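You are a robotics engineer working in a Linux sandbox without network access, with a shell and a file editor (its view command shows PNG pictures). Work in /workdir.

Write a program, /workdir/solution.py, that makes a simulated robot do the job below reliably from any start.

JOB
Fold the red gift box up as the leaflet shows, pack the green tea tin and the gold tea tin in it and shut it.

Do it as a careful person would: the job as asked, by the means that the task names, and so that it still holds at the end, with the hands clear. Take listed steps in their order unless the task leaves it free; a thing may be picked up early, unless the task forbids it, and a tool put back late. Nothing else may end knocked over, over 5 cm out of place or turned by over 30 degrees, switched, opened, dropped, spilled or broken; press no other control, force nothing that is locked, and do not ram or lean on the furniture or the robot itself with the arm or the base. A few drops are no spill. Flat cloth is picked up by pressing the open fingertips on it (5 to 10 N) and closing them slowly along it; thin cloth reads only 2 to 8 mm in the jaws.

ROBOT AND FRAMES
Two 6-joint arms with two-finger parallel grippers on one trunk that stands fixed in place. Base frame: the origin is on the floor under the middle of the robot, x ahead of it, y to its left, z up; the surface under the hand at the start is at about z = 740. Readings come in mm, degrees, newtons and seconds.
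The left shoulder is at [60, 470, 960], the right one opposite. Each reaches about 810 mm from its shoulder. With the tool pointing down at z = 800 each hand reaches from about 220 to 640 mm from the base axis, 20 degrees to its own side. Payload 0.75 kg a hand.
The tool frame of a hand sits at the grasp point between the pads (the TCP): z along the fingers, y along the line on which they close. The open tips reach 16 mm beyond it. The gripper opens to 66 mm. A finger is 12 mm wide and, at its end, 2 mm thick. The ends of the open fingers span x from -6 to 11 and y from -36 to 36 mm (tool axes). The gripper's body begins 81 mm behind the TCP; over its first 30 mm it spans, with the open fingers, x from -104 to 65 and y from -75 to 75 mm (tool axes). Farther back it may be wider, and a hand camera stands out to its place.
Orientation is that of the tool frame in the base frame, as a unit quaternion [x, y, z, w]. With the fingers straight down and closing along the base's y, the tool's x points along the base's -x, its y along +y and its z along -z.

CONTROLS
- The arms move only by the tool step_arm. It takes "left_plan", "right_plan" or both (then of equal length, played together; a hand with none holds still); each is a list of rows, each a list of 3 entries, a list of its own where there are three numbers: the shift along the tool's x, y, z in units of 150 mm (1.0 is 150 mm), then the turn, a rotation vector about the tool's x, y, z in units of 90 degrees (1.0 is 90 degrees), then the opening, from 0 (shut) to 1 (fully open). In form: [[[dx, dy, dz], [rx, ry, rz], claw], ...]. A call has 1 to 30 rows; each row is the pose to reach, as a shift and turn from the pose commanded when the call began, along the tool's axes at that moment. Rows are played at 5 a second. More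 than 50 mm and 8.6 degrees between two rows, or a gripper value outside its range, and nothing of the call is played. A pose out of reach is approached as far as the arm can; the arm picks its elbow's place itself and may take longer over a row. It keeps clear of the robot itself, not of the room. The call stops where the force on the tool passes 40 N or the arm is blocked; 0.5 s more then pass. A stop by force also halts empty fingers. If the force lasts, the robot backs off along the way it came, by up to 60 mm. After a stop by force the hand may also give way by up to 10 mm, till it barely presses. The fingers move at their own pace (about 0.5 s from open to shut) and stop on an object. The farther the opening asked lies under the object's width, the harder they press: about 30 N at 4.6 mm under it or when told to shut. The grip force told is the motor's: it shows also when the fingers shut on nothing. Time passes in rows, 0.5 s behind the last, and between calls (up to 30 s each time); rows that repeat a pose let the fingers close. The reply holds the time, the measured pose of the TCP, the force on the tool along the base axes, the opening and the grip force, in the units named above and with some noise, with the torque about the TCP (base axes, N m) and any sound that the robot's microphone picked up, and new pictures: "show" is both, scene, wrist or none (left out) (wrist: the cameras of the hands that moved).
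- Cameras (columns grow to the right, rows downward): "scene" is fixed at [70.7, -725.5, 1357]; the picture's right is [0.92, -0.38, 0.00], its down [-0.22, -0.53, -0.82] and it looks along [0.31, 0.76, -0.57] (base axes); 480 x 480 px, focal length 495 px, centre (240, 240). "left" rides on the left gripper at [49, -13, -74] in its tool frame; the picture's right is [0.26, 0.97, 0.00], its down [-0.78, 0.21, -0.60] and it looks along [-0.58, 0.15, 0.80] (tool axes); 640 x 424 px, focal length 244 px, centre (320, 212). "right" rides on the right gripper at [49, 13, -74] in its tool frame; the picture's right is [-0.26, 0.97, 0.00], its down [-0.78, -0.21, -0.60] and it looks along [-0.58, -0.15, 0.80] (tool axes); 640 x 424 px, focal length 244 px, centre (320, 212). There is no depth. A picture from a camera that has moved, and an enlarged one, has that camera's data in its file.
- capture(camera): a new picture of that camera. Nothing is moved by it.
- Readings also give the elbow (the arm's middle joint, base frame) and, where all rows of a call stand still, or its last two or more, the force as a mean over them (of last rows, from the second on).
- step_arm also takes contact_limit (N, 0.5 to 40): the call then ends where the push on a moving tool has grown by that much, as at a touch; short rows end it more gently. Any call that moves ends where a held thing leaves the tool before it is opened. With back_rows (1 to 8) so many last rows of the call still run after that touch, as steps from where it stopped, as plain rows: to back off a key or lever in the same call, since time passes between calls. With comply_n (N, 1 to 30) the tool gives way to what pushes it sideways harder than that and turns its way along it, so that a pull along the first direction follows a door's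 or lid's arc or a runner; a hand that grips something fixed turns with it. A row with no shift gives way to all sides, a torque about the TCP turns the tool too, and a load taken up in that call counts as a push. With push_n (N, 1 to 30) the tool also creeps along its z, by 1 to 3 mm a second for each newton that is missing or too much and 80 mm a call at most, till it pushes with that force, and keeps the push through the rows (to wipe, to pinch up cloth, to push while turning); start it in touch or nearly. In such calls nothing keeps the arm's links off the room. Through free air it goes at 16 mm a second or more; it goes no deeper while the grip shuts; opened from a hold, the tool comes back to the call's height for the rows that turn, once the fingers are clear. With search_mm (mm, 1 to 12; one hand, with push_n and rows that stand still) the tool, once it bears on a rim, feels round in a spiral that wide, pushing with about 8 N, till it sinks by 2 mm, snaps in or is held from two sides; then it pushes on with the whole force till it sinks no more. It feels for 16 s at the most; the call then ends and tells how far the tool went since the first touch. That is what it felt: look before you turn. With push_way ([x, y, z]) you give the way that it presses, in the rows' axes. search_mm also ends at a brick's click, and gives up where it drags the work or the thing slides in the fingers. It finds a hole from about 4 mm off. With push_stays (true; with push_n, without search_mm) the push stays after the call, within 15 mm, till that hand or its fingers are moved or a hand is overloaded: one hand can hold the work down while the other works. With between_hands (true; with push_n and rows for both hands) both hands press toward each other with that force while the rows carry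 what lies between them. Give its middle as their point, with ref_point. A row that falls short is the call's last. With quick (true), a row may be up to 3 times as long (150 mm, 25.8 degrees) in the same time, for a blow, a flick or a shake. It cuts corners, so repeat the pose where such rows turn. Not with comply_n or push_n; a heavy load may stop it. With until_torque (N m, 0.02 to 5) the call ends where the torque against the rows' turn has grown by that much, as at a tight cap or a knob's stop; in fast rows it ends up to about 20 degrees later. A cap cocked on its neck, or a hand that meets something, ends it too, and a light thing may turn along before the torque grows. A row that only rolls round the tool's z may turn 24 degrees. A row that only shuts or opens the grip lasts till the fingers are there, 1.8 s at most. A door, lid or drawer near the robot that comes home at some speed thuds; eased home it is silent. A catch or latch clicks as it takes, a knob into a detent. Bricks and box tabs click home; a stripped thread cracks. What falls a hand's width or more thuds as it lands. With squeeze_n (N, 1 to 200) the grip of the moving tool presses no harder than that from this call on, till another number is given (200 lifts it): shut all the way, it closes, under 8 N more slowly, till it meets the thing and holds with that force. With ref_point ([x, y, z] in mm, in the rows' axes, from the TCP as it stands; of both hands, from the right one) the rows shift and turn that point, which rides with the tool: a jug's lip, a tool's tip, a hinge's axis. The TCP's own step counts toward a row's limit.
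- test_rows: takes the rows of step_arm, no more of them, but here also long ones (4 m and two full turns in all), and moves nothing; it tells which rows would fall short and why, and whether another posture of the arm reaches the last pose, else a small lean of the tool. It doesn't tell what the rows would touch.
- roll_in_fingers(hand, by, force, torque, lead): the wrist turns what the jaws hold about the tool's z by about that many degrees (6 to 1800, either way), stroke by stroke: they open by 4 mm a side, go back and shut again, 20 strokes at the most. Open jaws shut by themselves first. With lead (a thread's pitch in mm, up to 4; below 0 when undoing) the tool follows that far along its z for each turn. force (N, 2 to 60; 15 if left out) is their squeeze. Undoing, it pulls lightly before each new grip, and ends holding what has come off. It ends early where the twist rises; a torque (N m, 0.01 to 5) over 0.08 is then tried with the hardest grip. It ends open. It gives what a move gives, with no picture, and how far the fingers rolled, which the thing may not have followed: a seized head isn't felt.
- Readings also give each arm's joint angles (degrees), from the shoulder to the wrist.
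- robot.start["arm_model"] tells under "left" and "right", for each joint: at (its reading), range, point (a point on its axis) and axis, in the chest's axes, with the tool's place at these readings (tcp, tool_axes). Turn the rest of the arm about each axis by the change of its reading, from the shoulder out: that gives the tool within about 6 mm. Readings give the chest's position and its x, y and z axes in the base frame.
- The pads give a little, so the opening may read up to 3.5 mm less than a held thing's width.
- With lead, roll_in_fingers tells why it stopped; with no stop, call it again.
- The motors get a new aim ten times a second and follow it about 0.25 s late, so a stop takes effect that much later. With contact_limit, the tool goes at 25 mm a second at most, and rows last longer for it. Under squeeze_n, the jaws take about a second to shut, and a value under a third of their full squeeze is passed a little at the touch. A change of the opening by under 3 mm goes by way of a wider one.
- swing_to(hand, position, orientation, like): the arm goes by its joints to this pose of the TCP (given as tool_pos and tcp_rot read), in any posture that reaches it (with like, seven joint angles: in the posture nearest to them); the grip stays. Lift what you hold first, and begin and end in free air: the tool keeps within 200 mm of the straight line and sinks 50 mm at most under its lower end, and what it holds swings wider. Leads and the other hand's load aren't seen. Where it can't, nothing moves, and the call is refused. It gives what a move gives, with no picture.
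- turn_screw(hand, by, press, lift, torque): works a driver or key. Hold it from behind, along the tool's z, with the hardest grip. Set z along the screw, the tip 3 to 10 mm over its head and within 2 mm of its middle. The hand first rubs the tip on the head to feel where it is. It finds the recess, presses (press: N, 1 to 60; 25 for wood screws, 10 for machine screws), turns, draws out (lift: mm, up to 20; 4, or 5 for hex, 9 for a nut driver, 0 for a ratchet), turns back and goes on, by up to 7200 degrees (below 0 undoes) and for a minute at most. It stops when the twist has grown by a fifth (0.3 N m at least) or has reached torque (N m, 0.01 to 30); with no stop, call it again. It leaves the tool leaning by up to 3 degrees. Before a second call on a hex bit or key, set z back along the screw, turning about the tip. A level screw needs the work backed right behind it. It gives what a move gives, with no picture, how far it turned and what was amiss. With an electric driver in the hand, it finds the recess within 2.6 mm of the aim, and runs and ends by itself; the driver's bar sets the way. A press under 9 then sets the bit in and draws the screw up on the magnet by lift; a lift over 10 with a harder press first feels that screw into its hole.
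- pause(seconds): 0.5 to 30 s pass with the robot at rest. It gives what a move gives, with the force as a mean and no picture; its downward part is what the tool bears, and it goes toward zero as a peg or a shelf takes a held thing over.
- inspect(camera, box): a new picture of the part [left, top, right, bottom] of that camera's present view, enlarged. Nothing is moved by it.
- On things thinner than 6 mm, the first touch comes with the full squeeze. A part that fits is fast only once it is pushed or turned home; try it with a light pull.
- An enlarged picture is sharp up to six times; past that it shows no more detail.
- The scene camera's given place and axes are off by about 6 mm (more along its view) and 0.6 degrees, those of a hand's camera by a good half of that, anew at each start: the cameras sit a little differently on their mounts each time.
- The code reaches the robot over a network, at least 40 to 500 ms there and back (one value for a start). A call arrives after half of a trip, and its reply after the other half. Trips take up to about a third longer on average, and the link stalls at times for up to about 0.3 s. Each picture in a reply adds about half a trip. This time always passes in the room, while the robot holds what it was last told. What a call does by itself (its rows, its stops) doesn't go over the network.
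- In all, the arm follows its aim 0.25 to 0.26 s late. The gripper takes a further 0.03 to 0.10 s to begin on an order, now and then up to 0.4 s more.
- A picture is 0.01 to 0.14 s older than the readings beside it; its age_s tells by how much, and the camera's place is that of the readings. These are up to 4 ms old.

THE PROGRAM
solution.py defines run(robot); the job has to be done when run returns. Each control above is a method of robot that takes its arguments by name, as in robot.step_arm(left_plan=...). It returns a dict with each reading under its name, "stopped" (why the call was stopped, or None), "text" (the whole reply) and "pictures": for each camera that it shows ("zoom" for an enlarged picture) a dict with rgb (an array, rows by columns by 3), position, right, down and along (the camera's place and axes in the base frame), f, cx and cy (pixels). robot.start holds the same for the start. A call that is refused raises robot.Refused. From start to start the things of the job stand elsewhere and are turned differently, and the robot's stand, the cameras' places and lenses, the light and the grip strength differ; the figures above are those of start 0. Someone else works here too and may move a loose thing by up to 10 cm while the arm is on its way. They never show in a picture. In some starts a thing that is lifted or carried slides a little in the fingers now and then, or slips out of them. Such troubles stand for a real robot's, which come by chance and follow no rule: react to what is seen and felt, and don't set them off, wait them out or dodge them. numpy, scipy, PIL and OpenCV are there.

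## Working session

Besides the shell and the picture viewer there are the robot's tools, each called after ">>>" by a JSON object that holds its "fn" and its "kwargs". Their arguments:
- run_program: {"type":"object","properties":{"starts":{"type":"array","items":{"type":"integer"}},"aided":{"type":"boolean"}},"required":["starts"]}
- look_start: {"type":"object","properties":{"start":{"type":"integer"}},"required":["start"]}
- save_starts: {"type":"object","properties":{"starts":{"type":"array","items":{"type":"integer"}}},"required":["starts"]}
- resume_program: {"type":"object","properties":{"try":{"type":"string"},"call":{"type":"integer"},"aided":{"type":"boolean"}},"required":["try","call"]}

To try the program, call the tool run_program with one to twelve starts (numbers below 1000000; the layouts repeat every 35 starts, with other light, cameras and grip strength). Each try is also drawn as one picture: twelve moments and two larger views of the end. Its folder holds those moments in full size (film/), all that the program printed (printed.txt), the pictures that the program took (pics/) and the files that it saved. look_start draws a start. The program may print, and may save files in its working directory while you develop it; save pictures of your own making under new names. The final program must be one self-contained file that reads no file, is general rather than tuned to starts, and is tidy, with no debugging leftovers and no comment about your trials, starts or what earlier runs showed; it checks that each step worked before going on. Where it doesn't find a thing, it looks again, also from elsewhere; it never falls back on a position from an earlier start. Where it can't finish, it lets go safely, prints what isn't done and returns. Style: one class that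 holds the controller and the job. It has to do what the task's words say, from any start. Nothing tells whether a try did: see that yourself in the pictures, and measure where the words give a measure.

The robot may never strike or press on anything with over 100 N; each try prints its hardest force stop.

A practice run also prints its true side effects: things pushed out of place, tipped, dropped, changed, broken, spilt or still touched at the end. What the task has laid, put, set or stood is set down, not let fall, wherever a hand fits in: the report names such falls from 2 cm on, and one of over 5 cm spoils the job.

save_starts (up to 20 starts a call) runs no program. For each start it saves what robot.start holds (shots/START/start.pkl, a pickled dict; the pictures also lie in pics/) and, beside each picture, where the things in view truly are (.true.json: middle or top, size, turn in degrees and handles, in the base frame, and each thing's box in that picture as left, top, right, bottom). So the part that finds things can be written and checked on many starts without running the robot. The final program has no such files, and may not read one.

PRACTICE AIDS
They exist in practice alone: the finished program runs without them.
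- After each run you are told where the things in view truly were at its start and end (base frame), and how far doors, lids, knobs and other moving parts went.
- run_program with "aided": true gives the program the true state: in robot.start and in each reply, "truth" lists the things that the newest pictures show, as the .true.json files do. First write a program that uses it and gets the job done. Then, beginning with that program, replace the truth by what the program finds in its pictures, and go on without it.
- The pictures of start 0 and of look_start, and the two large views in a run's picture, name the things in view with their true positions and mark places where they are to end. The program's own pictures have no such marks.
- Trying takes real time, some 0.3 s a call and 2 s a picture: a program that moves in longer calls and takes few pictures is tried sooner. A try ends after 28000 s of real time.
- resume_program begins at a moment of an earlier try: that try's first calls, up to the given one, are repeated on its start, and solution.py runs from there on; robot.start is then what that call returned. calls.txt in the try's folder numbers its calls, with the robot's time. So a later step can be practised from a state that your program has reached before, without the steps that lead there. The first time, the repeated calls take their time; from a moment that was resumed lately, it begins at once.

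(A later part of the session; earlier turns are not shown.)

```bash
cd /workdir; cat src/a_head.py src/b_arm.py
```

```text
"""Folds a die-cut gift box, packs two tea tins in it and shuts it.

Lengths are in mm, angles in degrees, forces in N. The box frame has its origin on the table
under the middle of the box's floor, x toward a side wall and y toward the lid.
"""
from contextlib import suppress
from functools import partial
from types import SimpleNamespace

import cv2
import numpy as np
from scipy.spatial.transform import Rotation

HANDS = ("left", "right")
SIDE_OF = {"left": 1, "right": -1}
TABLE = 740.0
UP = np.array([0.0, 0.0, 1.0])

# The hand, in tool axes; the right one is the mirror image of the left one.
OPENING = 66.0
TIP = np.array([3.6, 0.0, 16.0])
CAMERA_AT = np.array([48.6, -13.0, -73.8])
CAMERA_AXES = np.array([[0.2562, -0.7758, -0.5766], [0.9666, 0.2054, 0.1530], [-0.0003, -0.5965, 0.8026]])
FINGER_EDGES = [((9.5, 8.0, 7.5), (8.4, 0.4, 15.6)), ((8.4, 0.0, 16.0), (-1.2, 0.0, 16.0)),
                ((-1.2, 0.0, 16.0), (-4.2, 0.0, -4.0))]
JOINT_STIFFNESS = np.array([2.5, 5.0, 5.5, 0.8, 1.5, 0.5])  # N m per degree


def mirror_x(outline):
    return [(-x, y) for x, y in outline[::-1]]


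def mirror_y(outline):
    return [(x, -y) for x, y in outline[::-1]]


def both_halves(outline):
    return outline + mirror_x(outline)


# The flat blank. Each panel: its parent, a point on its crease, the crease's axis, its outline.
CARD = 2.8
SIDE = [(86.5, -78.2), (139.7, -78.2), (139.7, 78.2), (86.5, 78.2)]
EAR = [(89.5, 78.2), (138.1, 78.2), (138.1, 119.3), (127, 138), (89.5, 138)]
WING = [(82.2, 140), (96, 146), (111.3, 163), (126.6, 190), (126.6, 265), (82.2, 281)]
PANELS = {
    "floor": (None, None, None, both_halves([(86.5, -81.6), (86.5, 81.6)])),
    "side+": ("floor", (86.5, 0), (0, -1), SIDE),
    "side-": ("floor", (-86.5, 0), (0, 1), mirror_x(SIDE)),
    "front ear+": ("side+", (0, -78.2), (-1, 0), mirror_y(EAR)),
    "front ear-": ("side-", (0, -78.2), (-1, 0), mirror_x(mirror_y(EAR))),
    "back ear+": ("side+", (0, 78.2), (1, 0), EAR),
    "back ear-": ("side-", (0, 78.2), (1, 0), mirror_x(EAR)),
    "front": ("floor", (0, -81.6), (-1, 0), both_halves([(87, -134.7), (87, -81.6)])),
    "top": ("front", (0, -134.7), (-1, 0), both_halves([(84, -141.4), (84, -134.7)])),
    "inner": ("top", (0, -141.4), (-1, 0), both_halves(
        [(31, -193.3), (33, -196.3), (63, -196.3), (65, -193.3), (82.8, -193.3), (82.8, -141.4)])),
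    "back": ("floor", (0, 81.6), (1, 0), both_halves([(86.5, 81.6), (86.5, 134.7)])),
    "lid": ("back", (0, 134.7), (1, 0), both_halves([(82.2, 134.7), (82.2, 287.7)])),
    "wing+": ("lid", (82.2, 0), (0, -1), WING),
    "wing-": ("lid", (-82.2, 0), (0, 1), mirror_x(WING)),
    "flap": ("lid", (0, 287.7), (1, 0), both_halves([(76.7, 287.7), (65.7, 332.7)])),
}
NAMES = list(PANELS)
CREASES = NAMES[1:]
STOPS = {"back": 93, "lid": 97}
WORKING_ROOM = both_halves([(60, -240), (165, -200), (165, 150), (133, 269), (70, 338)])
TIN_OUTLINE = [(28, -60), (28, 60), (-28, 60), (-28, -60)]
TIN_HEIGHT = 20.0
GRASP_HEIGHT = 7.0
SLOT_X = 34.0
WORK_X = 403.0
KERNEL = np.ones((3, 3), np.uint8)
MAP = np.stack(np.meshgrid(np.arange(200, 720, 4), np.arange(-640, 640, 4), [TABLE]), -1)[:, :, 0]

# Poses in which the hands are calibrated: x, y to the hand's own side, z, and the attitude's angles.
SURVEY = [(350, 170, 940, -45, 10, 0), (400, 150, 860, -65, 35, -60), (400, 140, 860, -30, 30, 70)]

# The roll of the front wall. Each key: the angles of front wall, top and inner wall, the fingertip's distance
# from the inner wall's crease, the hand's lean, its opening, and its push toward the lid and upward.
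ROLL = np.array([(0, 3, 4, 44, 36, 0, 0, 0), (6, 9, 14, 44, 36, 0, 1, 1), (25, 12, 14, 39, 42, 0, 1, 1),
                 (45, 12, 12, 37, 45, 54, 1, 1), (60, 12, 10, 37, 45, 54, 1, 1), (75, 12, 10, 37, 45, 54, 1, 1),
                 (90, 14, 10, 37, 45, 54, 1, 0), (90, 33, 22, 38, 45, 57, 1, -2), (90, 60, 30, 36, 36, 56, 1, -3),
                 (90, 75, 45, 35, 20, 43, 1, -3), (90, 80, 68, 34, 0, 31, 1, -2)], float)

# Places in the estimated state: per arm six joint offsets and its camera's shift and turn,
# the scene camera's shift and turn, the box's x, y and yaw, and the angles of the creases.
SLOT = {"left": slice(0, 12), "right": slice(12, 24), "scene": slice(24, 30), "box": slice(30, 33)}
SLOT.update({name: 33 + k for k, name in enumerate(CREASES)})
STATE_SIZE = 33 + len(CREASES)


class Failure(Exception):
    """A step of the job could not be done."""


def vec(*values):
    return np.array(values, float)


def norm(v):
    return float(np.linalg.norm(v))


def unit(v):
    return np.asarray(v, float) / norm(v)


def turn(degrees):
    """Rotation matrix of a rotation vector in degrees."""
    return Rotation.from_rotvec(np.radians(degrees)).as_matrix()


def turn_of(matrix):
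    return np.degrees(Rotation.from_matrix(matrix).as_rotvec())


def wrap(degrees):
    return (degrees + 180) % 360 - 180


def heading(v):
    return float(np.degrees(np.arctan2(v[1], v[0])))


def attitude(azimuth, tilt=0.0, roll=0.0):
    """Tool axes with the fingers leaning by tilt toward azimuth; at roll 0 the camera is underneath."""
    return turn(azimuth * UP) @ turn([0, -tilt, 0]) @ np.diag([-1.0, 1, -1]) @ turn(-roll * UP)


def project(camera, points):
    """Pixels and depths of points."""
    local = (points - camera.at) @ camera.axes
    return camera.centre + camera.f * local[..., :2] / np.maximum(local[..., 2:], 1), local[..., 2]


def sample(image, pixels):
    pixels = np.clip(np.atleast_3d(pixels.T).T, -9, 9000).astype(np.float32)
    return cv2.remap(image, pixels[..., 0], pixels[..., 1], cv2.INTER_LINEAR,
                     borderMode=cv2.BORDER_CONSTANT, borderValue=np.nan)


def hull_mask(pixels, shape):
    hull = cv2.convexHull(np.clip(pixels, -3000, 3000).astype(np.int32).copy())
    return cv2.fillConvexPoly(np.zeros(shape, np.uint8), hull, 1)


def enclosed(row_sums, pixels):
    """The sum of an image within the hull of some pixels, from its running sums along the rows."""
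    hull = cv2.convexHull(np.clip(pixels, -2000, 3000).astype(np.float32))[:, 0]
    sides = np.roll(hull, -1, 0) - hull
    spots = hull[:, None] + sides[:, None] * np.linspace(0.005, 0.995, 100)[:, None] - [0.5, 0]
    return float(sample(row_sums, np.clip(spots, 0, np.array(row_sums.shape[::-1]) - 1.1)).mean(1) @ sides[:, 1])


def climb(score, values, steps):
    """Seeks the best score by taking multiples of one step at a time, ever smaller ones."""
    best = score(values)
    for scale in (16, 8, 4, 2, 1):
        for _ in range(8):
            before = best
            for step in np.vstack([steps, -steps]) * scale:
                better = score(values + step)
                if better > best:
                    best, values = better, values + step
            if best == before:
                break
    return values


class GiftBoxJob:
    """The controller of both arms, the estimate of the scene, and the steps of the job."""

    def __init__(self, robot):
        self.robot = robot
        self.arms = {hand: self.make_arm(hand, robot.start) for hand in HANDS}
        self.state = np.zeros(STATE_SIZE)
        per_arm = [1.2, 1, 1, 4, 1.5, 3, 4, 4, 4, 0.4, 0.4, 0.4]
        self.covariance = np.diag(np.square(per_arm * 2 + [6, 6, 6, 0.5, 0.5, 0.5] + [50, 50, 10] + [0.2] * 14))
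        self.heard, self.table, self.tins = "", {}, {}
        self.note(robot.start)
        for arm in self.arms.values():
            arm.commanded = arm.read_pose
            arm.q = arm.read_q.copy()
        self.outline = self.outline_samples()
        self.scene = self.make_view("scene", robot.start["pictures"]["scene"])

    # ------------------------------------------------------------------ arms

    @staticmethod
    def make_arm(hand, start):
        model, moving = start["arm_model"][hand], [0, 1, 3, 4, 5, 6]
        chest, axes = np.array(start["chest position"]), np.array(start["chest axes"], float).T
        joint_axes = np.array(model["axis"])[moving] @ axes.T
        return SimpleNamespace(
            hand=hand, moving=moving, at=np.array(model["at"])[moving], range=np.array(model["range"])[moving],
            points=np.array(model["point"])[moving] @ axes.T + chest,
            axes=joint_axes / np.linalg.norm(joint_axes, axis=1)[:, None],
            tcp=axes @ model["tcp"] + chest,
            tool=Rotation.from_matrix(axes @ np.array(model["tool_axes"]).T).as_matrix(),
            sense=np.zeros(6), grip=1.0, push=np.zeros(3), in_step=True)

    @staticmethod
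    def forward(arm, q):
        """The tool's position and axes, the Jacobian (per radian) and a point on each joint."""
        turns = turn(arm.axes * (q - arm.at)[:, None])
        axes, shift, lines, points = np.eye(3), np.zeros(3), np.zeros((6, 3)), np.zeros((6, 3))
        for j in range(6):
            lines[j], points[j] = axes @ arm.axes[j], axes @ arm.points[j] + shift
            axes = axes @ turns[j]
            shift = points[j] - axes @ arm.points[j]
        at = axes @ arm.tcp + shift
        return at, axes @ arm.tool, np.vstack([np.cross(lines, at - points).T, lines.T]), points

    def inverse(self, arm, at, axes, q):
        """Joint angles near q for a pose, and by how much they miss it."""
        q = np.array(q, float)
        for _ in range(25):
            got, got_axes, jacobian, _ = self.forward(arm, q)
            miss = np.r_[at - got, 200 * np.radians(turn_of(axes @ got_axes.T))]
            if norm(miss) < 0.05:
                break
            jacobian[3:] *= 200
            step = np.degrees(np.linalg.solve(jacobian.T @ jacobian + 9 * np.eye(6), jacobian.T @ miss))
            q += step * min(1, 20 / (np.abs(step).max() + 1e-9))
        return q, norm(miss)

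    def note(self, reply):
        self.heard += reply.get("heard") or ""
        for hand, arm in self.arms.items():
            if hand + "_tool_pos" in reply:
                arm.read_pose = (vec(*reply[hand + "_tool_pos"]),
                                 Rotation.from_quat(reply[hand + "_tcp_rot"]).as_matrix())
                angles = np.array(reply[hand + "_joint angles"])[arm.moving]
                arm.read_q = np.clip(self.inverse(arm, *arm.read_pose, angles)[0], angles - 0.15, angles + 0.15)
                arm.width = reply[hand + "_grip_width"]

    def offsets(self, hand):
        return self.state[SLOT[hand]][:6]

    def pose(self, hand):
        """Where the tool truly is."""
        return self.forward(self.arms[hand], self.arms[hand].read_q + self.offsets(hand))[:2]

    def aim(self, hand):
        """Where the tool was last meant to be."""
        return self.forward(self.arms[hand], self.arms[hand].q + self.offsets(hand))[:2]

    def point(self, hand, ref=TIP):
        at, axes = self.pose(hand)
        return at + axes @ ref

    def lead(self, arm, q, sense, push):
        """How far the command must lead the joints to overcome their friction and to push."""
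        _, _, jacobian, points = self.forward(arm, q)
        rising = vec(0.14, 0.7, 0.4, 0, 0.05, 0)
        falling = vec(-0.14, -0.1 - 0.0032 * norm((points[4] - points[1])[:2]), -0.2, 0, -0.2, 0)
        return (rising + falling + (rising - falling) * sense) / 2 + jacobian[:3].T @ push / 1000 / JOINT_STIFFNESS

    def line(self, hand, to=None, axes=None, ref=TIP, grip=None, push=None, speed=30.0, start=None, rows=1):
        """Rows that take the tool's point ref straight to a place while the tool turns to axes."""
        arm = self.arms[hand]
        at0, axes0, grip0, push0 = start or (*self.aim(hand), arm.grip, arm.push)
        begin = at0 + axes0 @ ref
        way = np.zeros(3) if to is None else to - begin
        spin = np.zeros(3) if axes is None else turn_of(axes0.T @ axes)
        more = np.zeros(3) if push is None else push - push0
        count = max(rows, int(np.ceil(max(norm(way) / speed, norm(spin) / min(7.0, 0.7 * speed)))))
        path = []
        for part in np.arange(1, count + 1) / count:
            now = axes0 @ turn(spin * part)
            path.append((begin + way * part - now @ ref, now, grip0 if grip is None else grip, push0 + more * part))
        return path

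    def route(self, hand, *legs):
        """Rows through several legs, each given as the arguments of line."""
        path = []
        for leg in legs:
            path += self.line(hand, start=path[-1] if path else None, **leg)
        return path

    def go(self, hand, to=None, axes=None, free=False, **leg):
        return self.play({hand: self.line(hand, to, axes, **leg)}, free)

    def joint_path(self, hand, path, q=None):
        """Joint readings along a path of true poses, or None where the arm cannot follow it."""
        arm, offsets, joints = self.arms[hand], self.offsets(hand), []
        q = arm.q if q is None else q
        for at, axes, *_ in path:
            q, miss = self.inverse(arm, at, axes, q + offsets)
            q -= offsets
            if miss > 1 or q[2] < 27 or np.any(q < arm.range[:, 0] + 2) or np.any(q > arm.range[:, 1] - 2):
                return None
            joints.append(q)
        return joints

    def room(self, hand, axes, spots):
        """How many degrees the joints keep from their limits and the wrist from its straight pose."""
        joints = self.joint_path(hand, [(spot - axes @ TIP, axes) for spot in spots], self.arms[hand].at)
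        return min(min(70 - q[1], (q[2] - 27) / 2, abs(q[4]) - 8) for q in joints) if joints else -99

    def easiest(self, hand, stances, *spots):
        """The first of several tool axes that leaves the joints enough room, or else the one that leaves most."""
        return max(stances, key=lambda axes: min(self.room(hand, axes, spots), 7))

    def play(self, paths, free=False):
        """Plays paths of true poses. After a free one, the readings correct the tracked command."""
        count, commands = max(len(path) for path in paths.values()), {}
        plans = {hand: self.joint_path(hand, path) for hand, path in paths.items()}
        for hand, joints in plans.items():
            if joints is None:
                raise Failure(f"the {hand} arm does not reach")
        for hand, path in paths.items():
            arm, commands[hand] = self.arms[hand], []
            for q, (_, _, grip, push) in zip(plans[hand], path):
                arm.sense = np.clip(arm.sense + (q - arm.q) / 0.12, -1, 1)
                arm.q, arm.grip, arm.push = q, grip, push
                commands[hand].append((*self.forward(arm, q + self.lead(arm, q, arm.sense, push))[:2], grip))
            commands[hand] += commands[hand][-1:] * (count - len(path))
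        done = self.send(commands)
        for hand in paths:
            arm = self.arms[hand]
            if not done:
                arm.q, arm.push, arm.commanded, arm.in_step = arm.read_q.copy(), np.zeros(3), arm.read_pose, False
            elif free:
                at, axes = self.forward(arm, arm.read_q + self.lead(arm, arm.read_q, arm.sense, arm.push))[:2]
                gain, (old_at, old_axes) = 0.3 if arm.in_step else 1.0, arm.commanded
                arm.commanded = (old_at + gain * (at - old_at), old_axes @ turn(gain * turn_of(old_axes.T @ axes)))
                arm.in_step = True
        if not done:
            raise Failure("a move was stopped")

    def send(self, commands):
        """Cuts commanded poses into rows and calls; tells whether all were played."""
        rows, last = {hand: [] for hand in commands}, {hand: self.arms[hand].commanded for hand in commands}
        for poses in zip(*commands.values()):
            steps = [(pose[0] - last[hand][0], turn_of(last[hand][1].T @ pose[1])) for hand, pose in zip(rows, poses)]
            parts = int(max(max(norm(shift) / 48, norm(spin) / 8.4) for shift, spin in steps)) + 1
            for hand, pose, (shift, spin) in zip(rows, poses, steps):
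                at, axes = last[hand]
                rows[hand] += [(at + shift * k / parts, axes @ turn(spin * k / parts), pose[2])
                               for k in range(1, parts + 1)]
                last[hand] = pose[:2]
        while any(rows.values()):
            count, plans = 30, {}
            for hand, left_over in rows.items():
                axes = self.arms[hand].commanded[1]
                turned = [norm(turn_of(axes.T @ row[1])) > 160 for row in left_over]
                count = min(count, turned.index(True) if any(turned) else len(turned))
            for hand in rows:
                (at, axes), batch, rows[hand] = self.arms[hand].commanded, rows[hand][:count], rows[hand][count:]
                plans[hand + "_plan"] = [[(axes.T @ (to - at) / 150).tolist(), (turn_of(axes.T @ now) / 90).tolist(),
                                          float(grip)] for to, now, grip in batch]
                self.arms[hand].commanded = batch[-1][:2]
            try:
                reply = self.robot.step_arm(**plans)
            except self.robot.Refused:
                return False
            self.note(reply)
            if reply["stopped"] or "out of reach" in reply["text"]:
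                return False
        return True
```

```bash
cd /workdir; cat src/d_fold.py
```

```text
    # ------------------------------------------------------------------ hands at the box

    def on_panel(self, name, x, y, z=-CARD / 2, **angles):
        """A point of a panel, given on the flat blank, with that panel's crease or others at some angles."""
        state = self.state.copy()
        for key, angle in angles.items():
            state[SLOT[name if key == "angle" else key]] = angle
        axes, at = self.box_frames(state)[name]
        return at + axes @ vec(x, y, z)

    def stance(self, camera_side, lean_x=0.0, lean_y=0.0):
        """Tool axes with the fingers leaning toward the box's x and y, and the camera to a side."""
        fingers = unit(self.along_box(np.tan(np.radians(lean_x)), np.tan(np.radians(lean_y)), -1))
        closing = unit(np.cross(fingers, self.along_box(*camera_side)))
        return np.c_[np.cross(closing, fingers), closing, fingers]

    def inward(self, hand):
        return 1 if hand == self.front_hand else -1

    def leaning(self, hand, lean, lean_x=0.0):
        """Closing across the box, coming in from the hand's own end, with the camera on top."""
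        return self.stance((0, self.inward(hand)), lean_x, self.inward(hand) * lean)

    def across(self, lean):
        """Closing along the box, leaning toward the lid, with the camera toward the robot."""
        return self.stance((-self.far, 0), 0, lean)

    def behind(self, hand, lean):
        """Closing across the box, coming in from the hand's own end, with the camera underneath."""
        return self.stance((0, -self.inward(hand)), 0, self.inward(hand) * lean)

    @staticmethod
    def fingertip(axes, toward=None, width=OPENING):
        """The lowest point of the tip of the finger that lies toward a direction, or of the shut fingers."""
        y = 0 if toward is None else np.sign(axes[:, 1] @ toward) * width / 2
        return TIP + vec(-4.9 * np.clip(axes[2, 0] * 10, -1, 1), y, 1)

    def rise(self, hand, height):
        """Legs that take off the push and lift the fingers to a height over the table."""
        at, axes = self.aim(hand)
        tip = at + axes @ TIP
        return [dict(push=0 * UP, rows=1 + bool(self.arms[hand].push.any())),
                dict(to=vec(*tip[:2], max(tip[2], TABLE + height)), speed=16)]

    def over(self, hand, to, axes, ref=TIP, grip=None, height=85.0):
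        """Rows that rise, cross over at a height while the tool turns, and come down to a place."""
        above = vec(*to[:2], max(to[2], TABLE + height))
        for roll in (0, 90, -90):
            path = self.route(hand, *self.rise(hand, height), dict(axes=self.aim(hand)[1] @ turn(roll * UP)),
                              dict(to=above, axes=axes, ref=ref, grip=grip, rows=3), dict(to=to, ref=ref, speed=15))
            if self.joint_path(hand, path):
                break
        return path

    def move_over(self, hand, to, axes, ref=TIP, grip=None, height=85.0):
        self.play({hand: self.over(hand, to, axes, ref, grip, height)}, True)

    def stand_back(self, height=85.0):
        """Takes both hands to where they see the box from its two ends."""
        x, y, _ = self.state[SLOT["box"]]
        self.play({hand: self.over(hand, vec(np.clip(x, 360, 410), y + SIDE_OF[hand] * away, TABLE + 170),
                                   attitude(-90 * SIDE_OF[hand], 40, 180), grip=1, height=height)
                   for hand, away in ((self.front_hand, 150), (self.lid_hand, 290))}, True)

    def press(self, hand, spot, force):
        """Rows that set the shut fingers down on a spot and push."""
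        return self.route(hand, dict(to=spot, ref=self.fingertip(self.aim(hand)[1]), speed=4),
                          dict(push=-force * UP, rows=3))

    def hold(self, hand, y, axes, force=18.0):
        """Pins the card to the table on the box's middle line."""
        self.move_over(hand, self.on_box(0, y, 10), axes, self.fingertip(axes), 0)
        self.play({hand: self.press(hand, self.on_box(0, y, CARD), force)})

    def work(self, hand, path):
        """Plays rows of one hand; the other hand, which holds the card down, takes up their push."""
        other = HANDS[1 - HANDS.index(hand)]
        pose, arm = self.aim(other), self.arms[other]
        bearing = [(*pose, arm.grip, vec(*np.clip(-push[:2], -9, 9), arm.push[2])) for *_, push in path]
        self.play({hand: path, other: bearing})

    def trace(self, hand, tip, legs):
        return self.route(hand, *[{"ref": tip, **leg} for leg in legs])

    # ------------------------------------------------------------------ folding

    def pry(self, hand, creases, edge, hinge, axes, to, force=11.0):
        """Raises a flat panel by the friction of a finger that presses on its edge, harder if the edge slips off."""
        out = self.along_box(*unit(np.subtract(edge, hinge)))
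        tip, radius = self.fingertip(axes, out), norm(np.subtract(edge, hinge))

        def raised():
            return self.on_panel(creases[-1], *edge)[2] > TABLE + 4.5

        def hover(height):
            self.move_over(hand, self.on_box(*edge, 25) + 6 * out, axes, tip, 1, height)
            for name in creases:
                self.expect(name, self.angle(name), 6)
            self.glance(hand, creases[-1:])

        if not raised():
            hover(85)
        for push in (force, force + 2, force + 3):
            if raised():
                return
            spot, pivot = self.on_box(*edge), self.on_box(*hinge)
            legs = [dict(to=spot + 4 * out + 8 * UP, speed=12), dict(to=spot + 4 * out, speed=4, push=-3 * UP),
                    dict(to=spot, push=-push * out - 3 * UP, rows=5), dict(push=-push * out, rows=2)]
            for angle in np.radians(np.linspace(4, to, 9)):
                radial = out * np.cos(angle) + UP * np.sin(angle)
                legs.append(dict(to=pivot + radius * radial, speed=4, push=2 * UP - push * radial))
            legs.append(dict(to=spot + 9 * out + radius * radial * UP, speed=10, push=0 * UP))
            self.work(hand, self.trace(hand, tip, legs))
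            self.state[SLOT[creases[-1]]] = 6
            hover(45)
        if not raised():
            raise Failure("the card's edge slips off the finger")

    def swing(self, hand, edge, hinge, axes, start, to, wait):
        """Folds a raised panel far over with the inner face of a finger, so that it stands when let go."""
        edge, hinge = self.on_box(*edge), self.on_box(*hinge)
        out, radius, legs = unit(edge - hinge), norm(edge - hinge), []
        tip = self.fingertip(axes, out, OPENING / 2)
        for angle in np.linspace(start, to, int((to - start) / 12) + 2):
            radial = out * np.cos(np.radians(angle)) + UP * np.sin(np.radians(angle))
            outside = np.cross(radial, np.cross(out, UP))
            spot = hinge + CARD / 2 * (UP + outside) + radius * radial - 9 * (UP if angle < 90 else radial)
            spot[2] = max(spot[2], TABLE + 1.5)
            legs.append(dict(to=spot, speed=7, rows=1 if legs else 2,
                             push=-5 * radial * np.clip((85 - angle) / 25, 0, 1) - outside * np.clip(angle / 35, 1, 6)))
        self.move_over(hand, legs[0]["to"] + 8 * out + 15 * UP, axes, tip, 0.5, 35 + 0.6 * start)
        legs.insert(0, dict(to=legs[0]["to"] + 7 * out, speed=10))
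        self.work(hand, self.trace(hand, tip, legs + [dict(push=-4 * out - 10 * UP, rows=3)] * bool(wait)))
        if wait:
            self.robot.pause(seconds=wait)
        way_out = ((-0.54, 0.68), (-0.24, 0.87), (0.18, 0.98), (0.22, 1.6)) if wait else ((1, 0.75), (1, 1.7))
        self.work(hand, self.trace(hand, tip, [dict(to=hinge + radius * (x * out + z * UP), push=0 * UP, speed=10)
                                               for x, z in way_out]))

    def fold_up(self, hand, name, y, to, wait):
        """Folds a side wall or a wing of the lid; the finger works on it at y."""
        hinge, edge = PANELS[name][1][0], max((x for x, _ in PANELS[name][3]), key=abs)
        side = np.sign(edge)
        axes = self.easiest(hand, [self.leaning(hand, lean, -4 * side) for lean in (36, 32, 28, 39, 42)],
                            self.on_box(edge - 25 * side, y), self.on_box(35 * side, y, 20))
        self.pry(hand, [name], (edge, y), (hinge, y), axes, 2150 / abs(edge - hinge))
        y += 10 * np.sign(y)
        self.swing(hand, (edge, y), (hinge, y), axes, self.angle(name), to, wait)

    def fold_side(self, side, attempt):
        self.hold(self.lid_hand, -36, self.leaning(self.lid_hand, 40))
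        self.fold_up(self.front_hand, "side" + side, -40, 158 + 3 * attempt, 12)
        for name, angle in (("side", 91), ("front ear", -28), ("back ear", -30)):
            self.expect(name + side, angle, 8)

    def fold_ear(self, hand, name, to):
        """Swings an ear in with low pushes, which leave the side standing: first one finger, then the other."""
        side, end = np.sign(PANELS[name][3][0])
        out, start = self.along_box(side, 0), self.angle(name)

        def spot(angle, radius=46, height=10):
            return self.on_panel(name, side * (86.5 + height), end * (78.2 + radius), angle=angle)

        axes = self.easiest(hand, [self.leaning(hand, lean) for lean in (32, 28, 36, 40, 44, 25)],
                            self.on_box(112 * side, 35 * end, 10), self.on_box(15 * side, 70 * end, 10))
        outer, inner = self.fingertip(axes, out, 50), self.fingertip(axes, -out)
        self.move_over(hand, spot(start - 10), axes, outer, 50 / OPENING)
        legs = [dict(to=spot(angle), speed=7) for angle in np.linspace(start, 112, 9)]
        legs += [dict(to=spot(angle, radius), speed=10) for angle, radius in ((85, 46), (55, 50), (32, 58))]
        legs += [dict(to=spot(40, 58), ref=inner, grip=1, speed=10, rows=4)]
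        legs += [dict(to=spot(angle, 42), ref=inner, speed=7) for angle in np.linspace(60, to, 9)] + [dict(rows=10)]
        legs += [dict(to=spot(angle, 42), ref=inner, speed=10) for angle in np.linspace(to, 65, 6)[1:]]
        self.play({hand: self.trace(hand, outer, legs)})
        self.expect(name, 90, 8)

    def fold_ears(self, end, attempt):
        hand, other = (self.front_hand, self.lid_hand)[::1 if end == "front" else -1]
        self.hold(other, 20 if end == "front" else 10, self.leaning(other, 30 if end == "front" else 22))
        for side in self.sides:
            if self.angle(f"{end} ear{side}") < 80:
                self.fold_ear(hand, f"{end} ear{side}", 168 + 3 * attempt)
            self.expect("side" + side, self.angle("side" + side) - 3, 5)

    def right_sides(self, attempt):
        """Presses the sides upright again, which the work on the ears leaves leaning out."""
        hand, axes = self.front_hand, self.leaning(self.front_hand, 30)
        self.hold(self.lid_hand, 34, self.leaning(self.lid_hand, 22), 20)
        for side in self.sides:
            sign = int(side + "1")
            tip = self.fingertip(axes, self.along_box(sign, 0))
            self.move_over(hand, self.on_box(112 * sign, -45, 40), axes, tip, 1)
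            self.work(hand, self.trace(hand, tip, [
                dict(to=self.on_box((86 - 3 * attempt) * sign, -45, 40), speed=6, push=self.along_box(-3 * sign, 0)),
                dict(rows=10), dict(to=self.on_box(104 * sign, -45, 40), speed=8, push=0 * UP)]))
            self.expect("side" + side, 91, 4)

    def roll_rows(self, keys):
        """Rows that lead the inner wall with a fingertip through keys like those of ROLL."""
        def spot(key):
            place = self.on_panel("inner", 0, -141.4 - key[3], front=key[0], top=key[1], inner=key[2])
            return np.maximum(place, [-np.inf, -np.inf, TABLE + 3])

        path, width = [], self.arms[self.front_hand].grip * OPENING
        for a, b in zip(keys, keys[1:]):
            count = int(max(norm(spot(a) - spot(b)) / 5, abs(a[4] - b[4]) / 4, abs(a[5] - b[5]) / 10)) + 1
            for key in np.linspace(a, b, count + 1)[1:]:
                axes, width = self.across(key[4]), key[5] if abs(key[5] - width) > 3.1 else width
                path.append((spot(key) - axes @ self.fingertip(axes, self.along_box(0, 1), width), axes,
                             width / OPENING, self.along_box(0, *key[6:])))
        return path

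    def roll_front(self, attempt):
        """Raises the front wall and rolls its top and the inner wall over the ears."""
        hand = self.front_hand
        self.hold(self.lid_hand, 44, self.leaning(self.lid_hand, 30), 22)
        self.pry(hand, ["top", "inner"], (0, -193.3), (0, -138), self.across(6), 55, 10)
        axes = self.across(36)
        tip = self.fingertip(axes)
        self.move_over(hand, self.on_box(0, -204, 10), axes, tip, 0, 50)
        self.play({hand: self.trace(hand, tip, [dict(to=self.on_box(0, -201, 3), speed=4),
                                                dict(to=self.on_box(0, -186, 3), speed=5)])})
        self.work(hand, self.roll_rows(ROLL))
        self.go(hand, self.on_box(0, -72, 24), self.across(-5), rows=2, push=-2 * UP)
        self.knead_front(0, -5)
        for side in self.sides:
            self.expect("front ear" + side, 90, 0.5)

    def clicked(self):
        return self.heard.count("click") >= 2

    def knead_front(self, x, lean):
        """Pinches the rolled wall and rocks it, which lifts its tabs off the floor and sets them into their slots."""
        hand = self.front_hand
        self.go(hand, grip=0, rows=5)
        for _ in range(3):
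            if not self.clicked():
                self.play({hand: self.route(hand, dict(to=self.on_box(x, -76, 24), axes=self.across(12), rows=5),
                                            dict(axes=self.across(lean), rows=5))})
        self.go(hand, grip=0.5, push=0 * UP, rows=3)
        for name, angle in (("front", 90), ("top", 80), ("inner", 99)):
            self.expect(name, angle, 3)

    def seat_front(self, attempt):
        """Presses on the rolled wall till its tabs click into the floor; where they miss, kneads it first."""
        hand, x = self.front_hand, (0, 0, 35)[attempt]
        if attempt:
            self.hold(self.lid_hand, 44, self.leaning(self.lid_hand, 30))
            self.move_over(hand, self.on_box(x, -76, 24), self.across(10), grip=0.6)
            self.knead_front(x, -9)
        self.move_over(hand, self.on_box(x, -77.5, 68), self.across(0), grip=0)
        self.play({hand: self.press(hand, self.on_box(x, -77.5, 56), 14 + 2 * attempt)})
        self.robot.pause(seconds=0.5)

    def carry_tray(self, place):
        """Slides the tray over the table by its front wall."""
        hand = self.front_hand
        self.move_over(hand, self.on_box(0, -78, 29), self.across(0), grip=0.5)
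        self.go(hand, grip=0, rows=5)
        if not 5 < self.arms[hand].width < 12:
            raise Failure("the front wall is not in the fingers")
        ahead = self.point(self.lid_hand) + [0, place[1] - self.state[SLOT["box"]][1], 0]
        self.state[SLOT["box"]] = place
        self.play({hand: self.line(hand, self.on_box(0, -78, 30), self.across(0), speed=15),
                   self.lid_hand: self.line(self.lid_hand, ahead, speed=20)})
        self.go(hand, grip=0.5, rows=4)

    def fold_wing(self, side, attempt):
        self.hold(self.front_hand, 220, self.across(33))
        self.fold_up(self.lid_hand, "wing" + side, 230, 170, 2 + 6 * attempt)
        self.expect("wing" + side, 99, 8)

    def fold_flap(self, attempt):
        """Folds the flap so far only that it will later spring against the inner wall and keep the lid shut."""
        self.hold(self.front_hand, 186, self.across(22))
        self.pry(self.lid_hand, ["flap"], (0, 332.7), (0, 287.7), self.across(-5), 52)
        self.swing(self.lid_hand, (0, 332.7), (0, 287.7), self.across(-35), self.angle("flap"), 120 + 8 * attempt, 0)
        self.expect("flap", 60, 8)

    def lift_lid(self, to=55):
        """Takes the lid by its flap and creases it, so that it stays clear of the table."""
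        hand, flap = self.lid_hand, self.angle("flap")

        def grip_at(lid, bend=0.0, along=22):
            return dict(to=self.on_panel("flap", 0, 287.7 + along, 0, lid=lid, flap=flap + bend),
                        axes=self.across(lid + flap + bend - 90), speed=12)

        self.move_over(hand, grip_at(0, along=70)["to"], grip_at(0)["axes"], grip=0.45)
        self.play({hand: self.route(hand, grip_at(0), dict(grip=0, rows=4),
                                    *[grip_at(part * to, -15 * part) for part in np.linspace(0.1, 1, 10)],
                                    dict(rows=10), *[grip_at(to - back) for back in (10, 20, 30)])})
        self.play({hand: self.route(hand, dict(grip=0.6, rows=4), grip_at(to - 30, along=80))})
        self.expect("lid", 20, 6)

    def on_lid(self, back, total, along, gap=0.0):
        """A point over the lid's outer face, with the back wall and the lid at angles to the table."""
        return self.on_panel("lid", 0, 134.7 + along, -CARD / 2 - gap, back=back, lid=total - back)

    def raise_back(self, attempt):
        """Wedges a finger under the lid and raises the back wall by a push next to the crease between them."""
        hand, tip = self.lid_hand, TIP + [-4.9, 0, 1]
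        self.hold(self.front_hand, -5, self.leaning(self.front_hand, 15), 22)
        if self.angle("back") + self.angle("lid") < 15:
            self.lift_lid()
            self.glance(hand, ["lid"])
            if self.angle("back") + self.angle("lid") < 12:
                raise Failure("the lid is still flat")
        self.move_over(hand, self.on_box(0, 335, 60), self.behind(hand, 46), tip, 0, 140)
        legs = [dict(to=self.on_box(0, 300, 24), speed=12)]
        legs += [dict(to=self.on_lid(0, total, np.interp(total, [20, 72], [132, 105])), speed=8 + total / 12,
                      axes=self.behind(hand, min(52, 44 + total / 5))) for total in np.linspace(10, 72, 10)]
        legs += [dict(to=self.on_lid(0, 78, 40), speed=10)]
        legs += [dict(to=self.on_lid(back, max(78, back + 30), 40), speed=5,
                      push=2 * self.along_box(0, -np.sin(np.radians(back)), np.cos(np.radians(back))))
                 for back in range(0, 85, 6)]
        self.work(hand, self.trace(hand, tip, legs))
        self.robot.pause(seconds=8)
        self.work(hand, self.trace(hand, tip, [
            dict(to=self.on_lid(35, 62, 40), speed=8, push=0 * UP, axes=self.behind(hand, 68)),
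            dict(to=self.on_box(0, 230, 75))]))
        self.expect("back", 42, 8)
        self.expect("lid", 24, 8)

    def shut_lid(self, attempt):
        """Swings the lid over the tray and tucks the flap in behind the front wall.

        The rear hand's upper finger leads the lid; its lower one comes behind the back wall and bears the tucking.
        """
        front, rear, tip = self.front_hand, self.lid_hand, TIP + [0, 0, 1]
        back, lid = self.angle("back"), self.angle("lid")
        upper = self.fingertip(self.across(-60), self.along_box(0, -1), 52)

        def push_lid(back, total, along):
            return dict(to=self.on_lid(back, total, along), speed=5,
                        axes=self.across(np.interp(total, [90, 148], [-60, -42])))

        def push_flap(total, flap, force, gap):
            return dict(to=self.on_panel("flap", 0, 307.7, -CARD / 2 - 1 - gap, back=90, lid=total - 90, flap=flap),
                        rows=5, push=self.along_box(0, force))

        self.move_over(front, self.on_box(0, -100, 40), self.leaning(front, 40), grip=1)
        self.go(front, self.on_box(0, -83, 40), ref=TIP + [4.9, 0, 1], speed=4)
        near = [self.on_lid(back, back + lid, along) + self.along_box(0, gap) for along, gap in ((153, 35), (38, 18))]
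        self.move_over(rear, near[0], self.across(-60), upper, 52 / OPENING)
        self.go(rear, near[1], ref=upper, free=True)
        self.work(rear, self.trace(rear, upper, [push_lid(at, at + max(lid, 28), 38) for at in np.linspace(back, 90, 5)]
                                   + [push_lid(90, total, 42) for total in (135, 142, 148)]))
        self.play({front: self.route(front, dict(to=self.on_box(0, -115, 45), push=0 * UP, speed=12),
                                     dict(to=self.on_box(0, -125, 125), axes=self.across(50), grip=0))}, True)
        for name, angle, spread in (("back", 90, 1), ("lid", 56, 4), ("flap", 61, 6)):
            self.expect(name, angle, spread)
        self.glance(front)
        total, flap = 90 + self.angle("lid"), self.angle("flap")
        if total < 138:
            raise Failure("the lid has not come down")
        keys = [(total, flap, 0, 12), (total, flap + 2, 0, 0), (total + 3, 85, 2, 0),
                (156, 101, 3, 0), (160, 107, 3, 0), (169, 105, 3, 0)]
        totals = [key[0] + 148 - total - k / 2 for k, key in enumerate(keys)]
        self.play({front: self.trace(front, tip, [push_flap(*key) for key in keys]
                                     + [dict(to=self.on_box(0, -92, 68), push=0 * UP, speed=6)]),
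                   rear: self.trace(rear, upper, [
                       dict(to=self.on_lid(90, at, 35.6 / -np.cos(np.radians(at))), rows=5) for at in totals])})
        self.press_lid(0)
        self.go(rear, self.point(rear) + self.along_box(0, 25, 15), speed=5)

    def press_lid(self, attempt):
        """Presses the lid home and gives its creases time to set."""
        hand = self.front_hand
        self.move_over(hand, self.on_box(0, -48, 100), self.across(50), grip=0, height=110)
        self.play({hand: self.press(hand, self.on_box(0, -48, 52), 5 + 3 * attempt)})
        self.robot.pause(seconds=10)
        self.play({hand: self.route(hand, *self.rise(hand, 100))})
        for name, angle in (("back", 88), ("lid", 92), ("flap", 88)):
            self.expect(name, angle, 4)
```

```bash
cd /workdir; cat src/e_pack.py src/f_job.py src/z_tail.py
```

```text
    # ------------------------------------------------------------------ the tins

    def hand_for(self, colour):
        """The hand on whose side of the back wall a tin lies."""
        return self.front_hand if self.in_box(vec(*self.tins[colour][:2], TABLE))[1] < 80 else self.lid_hand

    def tin_stance(self, hand, place, lean):
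        """Closing across a tin and leaning along it, away from the shoulder; with no lean given, as reach asks."""
        way = place[:2] - self.arms[hand].points[0][:2]
        if lean is None:
            return attitude(heading(way), np.interp(norm(way), [400, 650], [5, 32]))
        return attitude(heading(way) + wrap(2 * (place[2] + 90 - heading(way))) / 2, lean)

    def seek_tins(self, colours):
        """Looks over the table at both sides of the box, from one place after another; gives the views taken."""
        views = []
        for x, y, tilt in ((440, 330, 8), (330, 330, 8), (460, 300, 28), (420, 430, 8), (440, 170, 8)):
            self.play({hand: self.over(hand, vec(x, side * y, TABLE + 250), attitude(0, tilt), grip=1, height=250)
                       for hand, side in SIDE_OF.items()}, True)
            views += [self.take(hand) for hand in HANDS]
            for colour in list(colours):
                place = self.find_tin(colour, views[-2:])
                if place is not None:
                    self.tins[colour], colours = place, set(colours) - {colour}
            if not colours:
                return views
        raise Failure(f"the {' and the '.join(colours)} tin cannot be found")

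    def close_in(self, colour, heights, lean=None, height=85.0):
        """Brings a hand down over a tin, looking at it from each height in turn, and again if it has been moved."""
        left_to_do = list(heights)
        for _ in range(len(heights) + 7):
            hand, place = self.hand_for(colour), self.tins[colour]
            axes = self.tin_stance(hand, place, lean)
            to = vec(*place[:2], TABLE + left_to_do[0]) + 0.3 * (left_to_do[0] - 30) * axes[:, 0] * [1, 1, 0]
            self.move_over(hand, to, axes, grip=1, height=height if len(left_to_do) >= len(heights) else 0)
            found, height = self.find_tin(colour, [self.take(hand)]), 85.0
            if found is None:
                if left_to_do[0] < 160:
                    left_to_do = [160, *heights]
                else:
                    self.seek_tins([colour])
                    self.stand_back(250)
                    left_to_do, height = list(heights), 250.0
                continue
            self.tins[colour] = found
            steady = norm(found[:2] - place[:2]) < 20 and abs(wrap(2 * (found[2] - place[2]))) < 30
            left_to_do = left_to_do[1:] if steady else list(heights)
            if not left_to_do:
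                return hand
        raise Failure(f"the {colour} tin does not keep its place")

    def draw_tin(self, colour, slide):
        """Draws a tin over the table under the shut fingers."""
        hand = self.close_in(colour, [90])
        spot, axes = vec(*self.tins[colour][:2], TABLE + TIN_HEIGHT), self.aim(hand)[1]
        to, tip = spot + [*slide, 0], self.fingertip(axes)
        self.move_over(hand, spot + 10 * UP, axes, tip, 0)
        self.play({hand: self.press(hand, spot, 13)})
        self.play({hand: self.route(hand, dict(push=6 * unit(to - spot) - 13 * UP, rows=2),
                                    dict(to=to, ref=tip, speed=6), dict(rows=2), *self.rise(hand, 0))})
        self.tins[colour][:2] = to[:2]
        self.close_in(colour, [90])

    def pick_tin(self, colour, lean):
        """Takes a tin by its long sides; one that lies too far out is drawn nearer first."""
        for _ in range(3):
            x, y = self.tins[colour][:2] - self.arms[self.hand_for(colour)].points[0][:2]
            if np.hypot(x, y) > 535 and not self.in_tray(self.tins[colour]):
                self.draw_tin(colour, vec(np.sqrt(max(510 ** 2 - y ** 2, 250 ** 2)) - x, 0))
        hand = self.close_in(colour, [90, 34], lean)
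        place = self.tins[colour]
        spot, axes = vec(*place[:2], TABLE + GRASP_HEIGHT), self.tin_stance(hand, place, lean)
        self.go(hand, spot + 22 * UP, axes, free=True, rows=2)
        self.go(hand, spot, speed=5)
        if self.point(hand)[2] > spot[2] + 6:
            raise Failure(f"a finger has landed on the {colour} tin")
        self.go(hand, grip=0, rows=4)
        if not self.holds_tin(hand):
            raise Failure(f"the {colour} tin is not in the fingers")
        return hand

    def holds_tin(self, hand):
        return self.arms[hand].grip == 0 and 50 < self.arms[hand].width < 59

    def lower_tin(self, hand, spot, axes, height):
        """Carries the held tin at a height and lowers it to a spot; tells whether it has come down there."""
        self.move_over(hand, spot + 65 * UP, axes, height=height)
        self.go(hand, spot, speed=7)
        return self.point(hand)[2] < spot[2] + 14

    def pack_tin(self, colour, slot, attempt):
        """Lays a tin on the box's floor at an x; if that fails, it goes back to where it lay."""
        lean = 18 if self.hand_for(colour) == self.front_hand else 12
        hand = self.pick_tin(colour, lean)
        (at, axes), height = self.aim(hand), 90 if hand == self.front_hand else 240
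        spot = self.on_box(slot, 2, CARD + GRASP_HEIGHT)
        try:
            if not self.lower_tin(hand, spot, self.behind(hand, lean), height):
                raise Failure(f"the {colour} tin has landed on something")
        except Failure:
            if self.holds_tin(hand):
                self.lower_tin(hand, at + axes @ TIP, axes, height)
            raise
        self.go(hand, grip=60.5 / OPENING, rows=4)
        self.play({hand: self.route(hand, dict(to=spot + 28 * UP, speed=5), dict(to=spot + 70 * UP, speed=15))})
        self.tins[colour] = vec(*spot[:2], self.state[SLOT["box"]][2])
        self.stand_back(height)
        self.move_over(self.front_hand, self.on_box(0, -50, 220), self.behind(self.front_hand, 14))
        view = self.look(self.front_hand)[0]
        for colour in filter(self.packed, self.tins):
            found = self.find_tin(colour, [view])
            if found is None:
                self.seek_tins([colour])
            else:
                self.tins[colour] = found

    def packed(self, colour):
        """Whether a tin lies clear of the walls, and of where wings and flap will come."""
        corners = np.array([self.in_box(corner) for corner in self.tin_corners(self.tins[colour])])
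        return np.abs(corners[:, 0]).max() < 75 and -69 < corners[:, 1].min() and corners[:, 1].max() < 82

    # ------------------------------------------------------------------ the job

    def survey(self):
        """Finds the blank, calibrates arms and cameras on it, and finds the free table and the tins."""
        views = [self.scene] + [self.make_view(hand, self.robot.start["pictures"][hand]) for hand in HANDS]
        mounted = {view.name: self.calibrate_mount(view) for view in views[1:]}
        _, self.state[SLOT["box"]] = self.find_shape(views, [view.card for view in views],
                                                     [panel[3] for panel in PANELS.values()], 0, range(0, 360, 3))
        self.update(views[:1])
        middle = self.on_box(0, 65)[1] / 2
        for k, (x, y, z, azimuth, tilt, roll) in enumerate(SURVEY):
            self.play({hand: self.line(hand, vec(x, side * y + middle, z), attitude(side * azimuth, tilt, side * roll))
                       for hand, side in SIDE_OF.items()}, True)
            for hand in HANDS:
                views.append(self.take(hand))
                mounted[hand] = mounted[hand] or self.calibrate_mount(views[-1])
                if k == 0:
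                    self.update(views[-1:], 8, (40, 28, 18, 12, 8, 5, 3, 3))
                else:
                    self.update(views[-1:])
        for hand in HANDS:
            self.table[hand] = self.table_colour([view for view in views if view.name == hand])
        self.far = 1 if self.along_box(1, 0)[0] > 0 else -1
        self.sides = "+-"[::self.far]
        self.front_hand, self.lid_hand = HANDS[::-self.far]
        self.free = self.free_table(views[3:] + self.seek_tins(["green", "gold"]))

    def place_at(self, y, room=120):
        """A place for the box, square to the robot: y toward the front hand, and with room beyond its middle."""
        yaw, xs = self.state[SLOT["box"]][2], MAP[0, :, 0]
        taken = (self.free[np.abs(MAP[:, 0, 1]) < 240].mean(0) < 0.9) & (xs > 510)
        return vec(min(WORK_X, xs[taken].min(initial=xs[-1]) - room), y * SIDE_OF[self.front_hand],
                   yaw + wrap(90 - 90 * self.far - yaw))

    def is_at(self, place):
        return np.all(np.abs(self.state[SLOT["box"]] - place) < [6, 10, 3])

    def drag_blank(self, place):
        """Slides the blank over the table under the fingers of both hands, and makes up for their slip."""
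        def carried(own, part):
            x, y, yaw = self.state[SLOT["box"]] + part * (place - self.state[SLOT["box"]])
            return turn(yaw * UP) @ vec(*own, CARD) + vec(x, y, TABLE)

        for hand, ys in ((self.front_hand, (-110, -160)), (self.lid_hand, (110, 160, 210))):
            choices = [(y, attitude(-90 * SIDE_OF[hand], lean)) for y in ys for lean in (20, 35, 10)]
            self.hold(hand, *max(choices, key=lambda choice: min(7, self.room(
                hand, choice[1], [carried((0, choice[0]), part) for part in (0, 0.5, 1)]))), 10)
        for _ in range(4):
            tips = {hand: self.fingertip(self.aim(hand)[1]) for hand in HANDS}
            owns = {hand: self.in_box(self.point(hand, tips[hand]))[:2] for hand in HANDS}
            longest = max(norm(carried(own, 1) - carried(own, 0)) for own in owns.values())
            paths = {}
            for hand, own in owns.items():
                spots = [carried(own, part) for part in np.linspace(0, 1.05, 4 + int(longest / 8))]
                paths[hand] = self.trace(hand, tips[hand], [
                    dict(to=b, push=7 * (b - a) / (norm(b - a) + 0.5) - 10 * UP) for a, b in zip(spots, spots[1:])])
            self.play(paths)
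            self.state[SLOT["box"]] = place
            self.look(*HANDS, shift=3 + longest / 12)
            if self.is_at(place):
                break

    def withdraw(self):
        """Lets go of what the fingers hold and lifts both hands off whatever they touch."""
        paths = {}
        for hand, arm in self.arms.items():
            grip = min(1.0, (arm.width + 15) / OPENING) if arm.grip == 0 and arm.width > 1.5 else arm.grip
            paths[hand] = self.route(hand, dict(grip=grip, rows=4), *self.rise(hand, 90))
        self.play(paths, True)

    def achieve(self, what, action, done, scan=(), first=None, height=85.0):
        """Tries an action, each time after what has to come first, till a look from both hands shows it done."""
        for attempt in range(4):
            if done():
                return
            if first:
                first()
            earlier = self.state.copy()
            try:
                action(min(attempt, 2))
                self.stand_back(height)
            except Failure as trouble:
                print(f"Could not {what} at this try: {trouble}.")
                self.withdraw()
                self.stand_back(height)
            self.look(*HANDS, scan=scan, earlier=earlier)
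        if not done():
            raise Failure(f"could not {what}")

    def bring(self, how, place):
        self.achieve("move the box", lambda attempt: how(place), partial(self.is_at, place))

    def in_way(self, tin, place, margin=0):
        """Whether a tin lies in the way of the blank to a place, or of the hands there."""
        start, blank = self.state[SLOT["box"]], np.vstack([panel[3] for panel in PANELS.values()])
        swept = np.vstack([outline @ turn(yaw * UP)[:2, :2].T + [x, y] for outline, (x, y, yaw) in
                           ((blank, start), (blank, (start + place) / 2), (np.array(WORKING_ROOM), place))])
        outline = (TIN_OUTLINE + margin * np.sign(TIN_OUTLINE)) @ turn(tin[2] * UP)[:2, :2].T + tin[:2]
        return cv2.intersectConvexConvex(cv2.convexHull(swept.astype(np.float32)), outline.astype(np.float32))[0] > 0

    def way_out(self, colour, place):
        """The bother of a tin's least move out of the blank's way that leaves the hand room, and that move."""
        tin, shoulder = self.tins[colour], self.arms[self.hand_for(colour)].points[0][:2]
        moves = [vec(x, y, yaw) for x in range(-60, 240, 10) for y in range(-160, 161, 10)
                 for yaw in (0, wrap(180 - 2 * tin[2]) / 2) if 330 < norm(tin[:2] + [x, y] - shoulder) < 550]
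        moves = [move for move in sorted(moves, key=norm) if not self.in_way(tin + move, place, 10)]
        for margin in (44, 38, 32, 26):
            for move in moves:
                if all(self.free[self.footprint(tin + part * move, part * margin)].all() for part in (1, 0.5)):
                    return norm(move) + 20 * (49 - margin), move
        return np.inf, None

    def clear_tin(self, colour, place):
        """Takes a tin in the fingers and sets it down out of the blank's way."""
        hand = self.pick_tin(colour, 12)
        _, move = self.way_out(colour, place)
        if move is None:
            raise Failure(f"there is no room for the {colour} tin")
        to, (at, axes) = self.tins[colour] + move, self.aim(hand)
        spot = vec(*to[:2], TABLE + GRASP_HEIGHT)
        self.play({hand: self.route(hand, dict(to=at + axes @ TIP + 8 * UP, speed=4),
                                    dict(to=spot + 8 * UP, axes=self.tin_stance(hand, to, 12), speed=10),
                                    dict(to=spot, speed=4), dict(rows=2))})
        self.go(hand, grip=1, rows=4)
        self.tins[colour] = to
        self.close_in(colour, [90])

    def lay_out(self):
        """Brings the blank to where both hands reach all of it; tins in its way are set aside first."""
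        def bother(y):
            place = self.place_at(y, 155)
            return 130 * (y > 40) + sum(self.way_out(colour, place)[0] for colour, tin in self.tins.items()
                                        if self.in_way(tin, place))

        self.work_y = min((30, 40, 20, 10, 0, 52), key=bother)
        place = self.place_at(self.work_y, 155)
        for colour in self.tins:
            self.achieve(f"clear the {colour} tin away", lambda attempt: self.clear_tin(colour, place),
                         lambda: not self.in_way(self.tins[colour], place))
        self.bring(self.drag_blank, place)

    def fold_tray(self):
        for side, room in zip(self.sides, (155, 120)):
            self.achieve("fold a side up", partial(self.fold_side, side), lambda: self.angle("side" + side) > 80,
                         [part + side for part in ("side", "front ear", "back ear")],
                         partial(self.bring, self.drag_blank, self.place_at(self.work_y, room)))
        square = partial(self.bring, self.drag_blank, self.place_at(self.work_y))
        for end in ("front", "back"):
            ears = [f"{end} ear{side}" for side in self.sides]
            self.achieve(f"fold the {end} ears in", partial(self.fold_ears, end),
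                         lambda: min(map(self.angle, ears)) > 80, ears + ["side+", "side-"], square)
        self.achieve("stand the sides upright", self.right_sides,
                     lambda: min(self.angle("side+"), self.angle("side-")) > 89, ["side+", "side-"], square)
        square()
        self.achieve("roll the front wall", self.roll_front, lambda: self.angle("front") > 82,
                     ["front", "top", "inner"])
        self.achieve("click the inner wall home", self.seat_front, self.clicked)

    def fold_lid(self):
        for side, room in zip(self.sides, (142, 120)):
            square = partial(self.bring, self.carry_tray, self.place_at(135, room))
            self.achieve("fold a wing up", partial(self.fold_wing, side), lambda: self.angle("wing" + side) > 93,
                         ["wing" + side], square)
        self.achieve("fold the flap up", self.fold_flap, lambda: self.angle("flap") > 48, ["flap"], square)
        self.achieve("raise the back wall", self.raise_back, lambda: self.angle("back") > 32, ["back", "lid"], square)

    def pack(self):
        slot = SLOT_X * self.far * self.inward(self.hand_for("green"))
        for colour, x in (("green", slot), ("gold", -slot)) * 2:
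            self.achieve(f"pack the {colour} tin", partial(self.pack_tin, colour, x), partial(self.packed, colour),
                         first=partial(self.bring, self.carry_tray, self.place_at(0)), height=240)

    def shut(self):
        def down_to(total):
            return self.angle("back") > 78 and self.angle("back") + self.angle("lid") > total

        self.achieve("shut the lid", self.shut_lid, partial(down_to, 162), ["back", "lid", "flap"],
                     partial(self.bring, self.carry_tray, self.place_at(0)))
        self.achieve("press the lid home", self.press_lid, partial(down_to, 177), ["back", "lid"])

    def run(self):
        """Does the job; where that fails, lets go and tells what is left."""
        stages = [("find the blank and the tins", self.survey), ("lay the blank out", self.lay_out),
                  ("fold the tray", self.fold_tray), ("fold the lid", self.fold_lid),
                  ("pack the tins", self.pack), ("shut the box", self.shut)]
        for number, (_, stage) in enumerate(stages):
            try:
                stage()
            except Failure as trouble:
                print(f"Giving up: {trouble}. Not done: {', '.join(name for name, _ in stages[number:])}.")
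                with suppress(Failure):
                    self.withdraw()
                return
        print("The box is folded, packed and shut.")


def run(robot):
    GiftBoxJob(robot).run()
```

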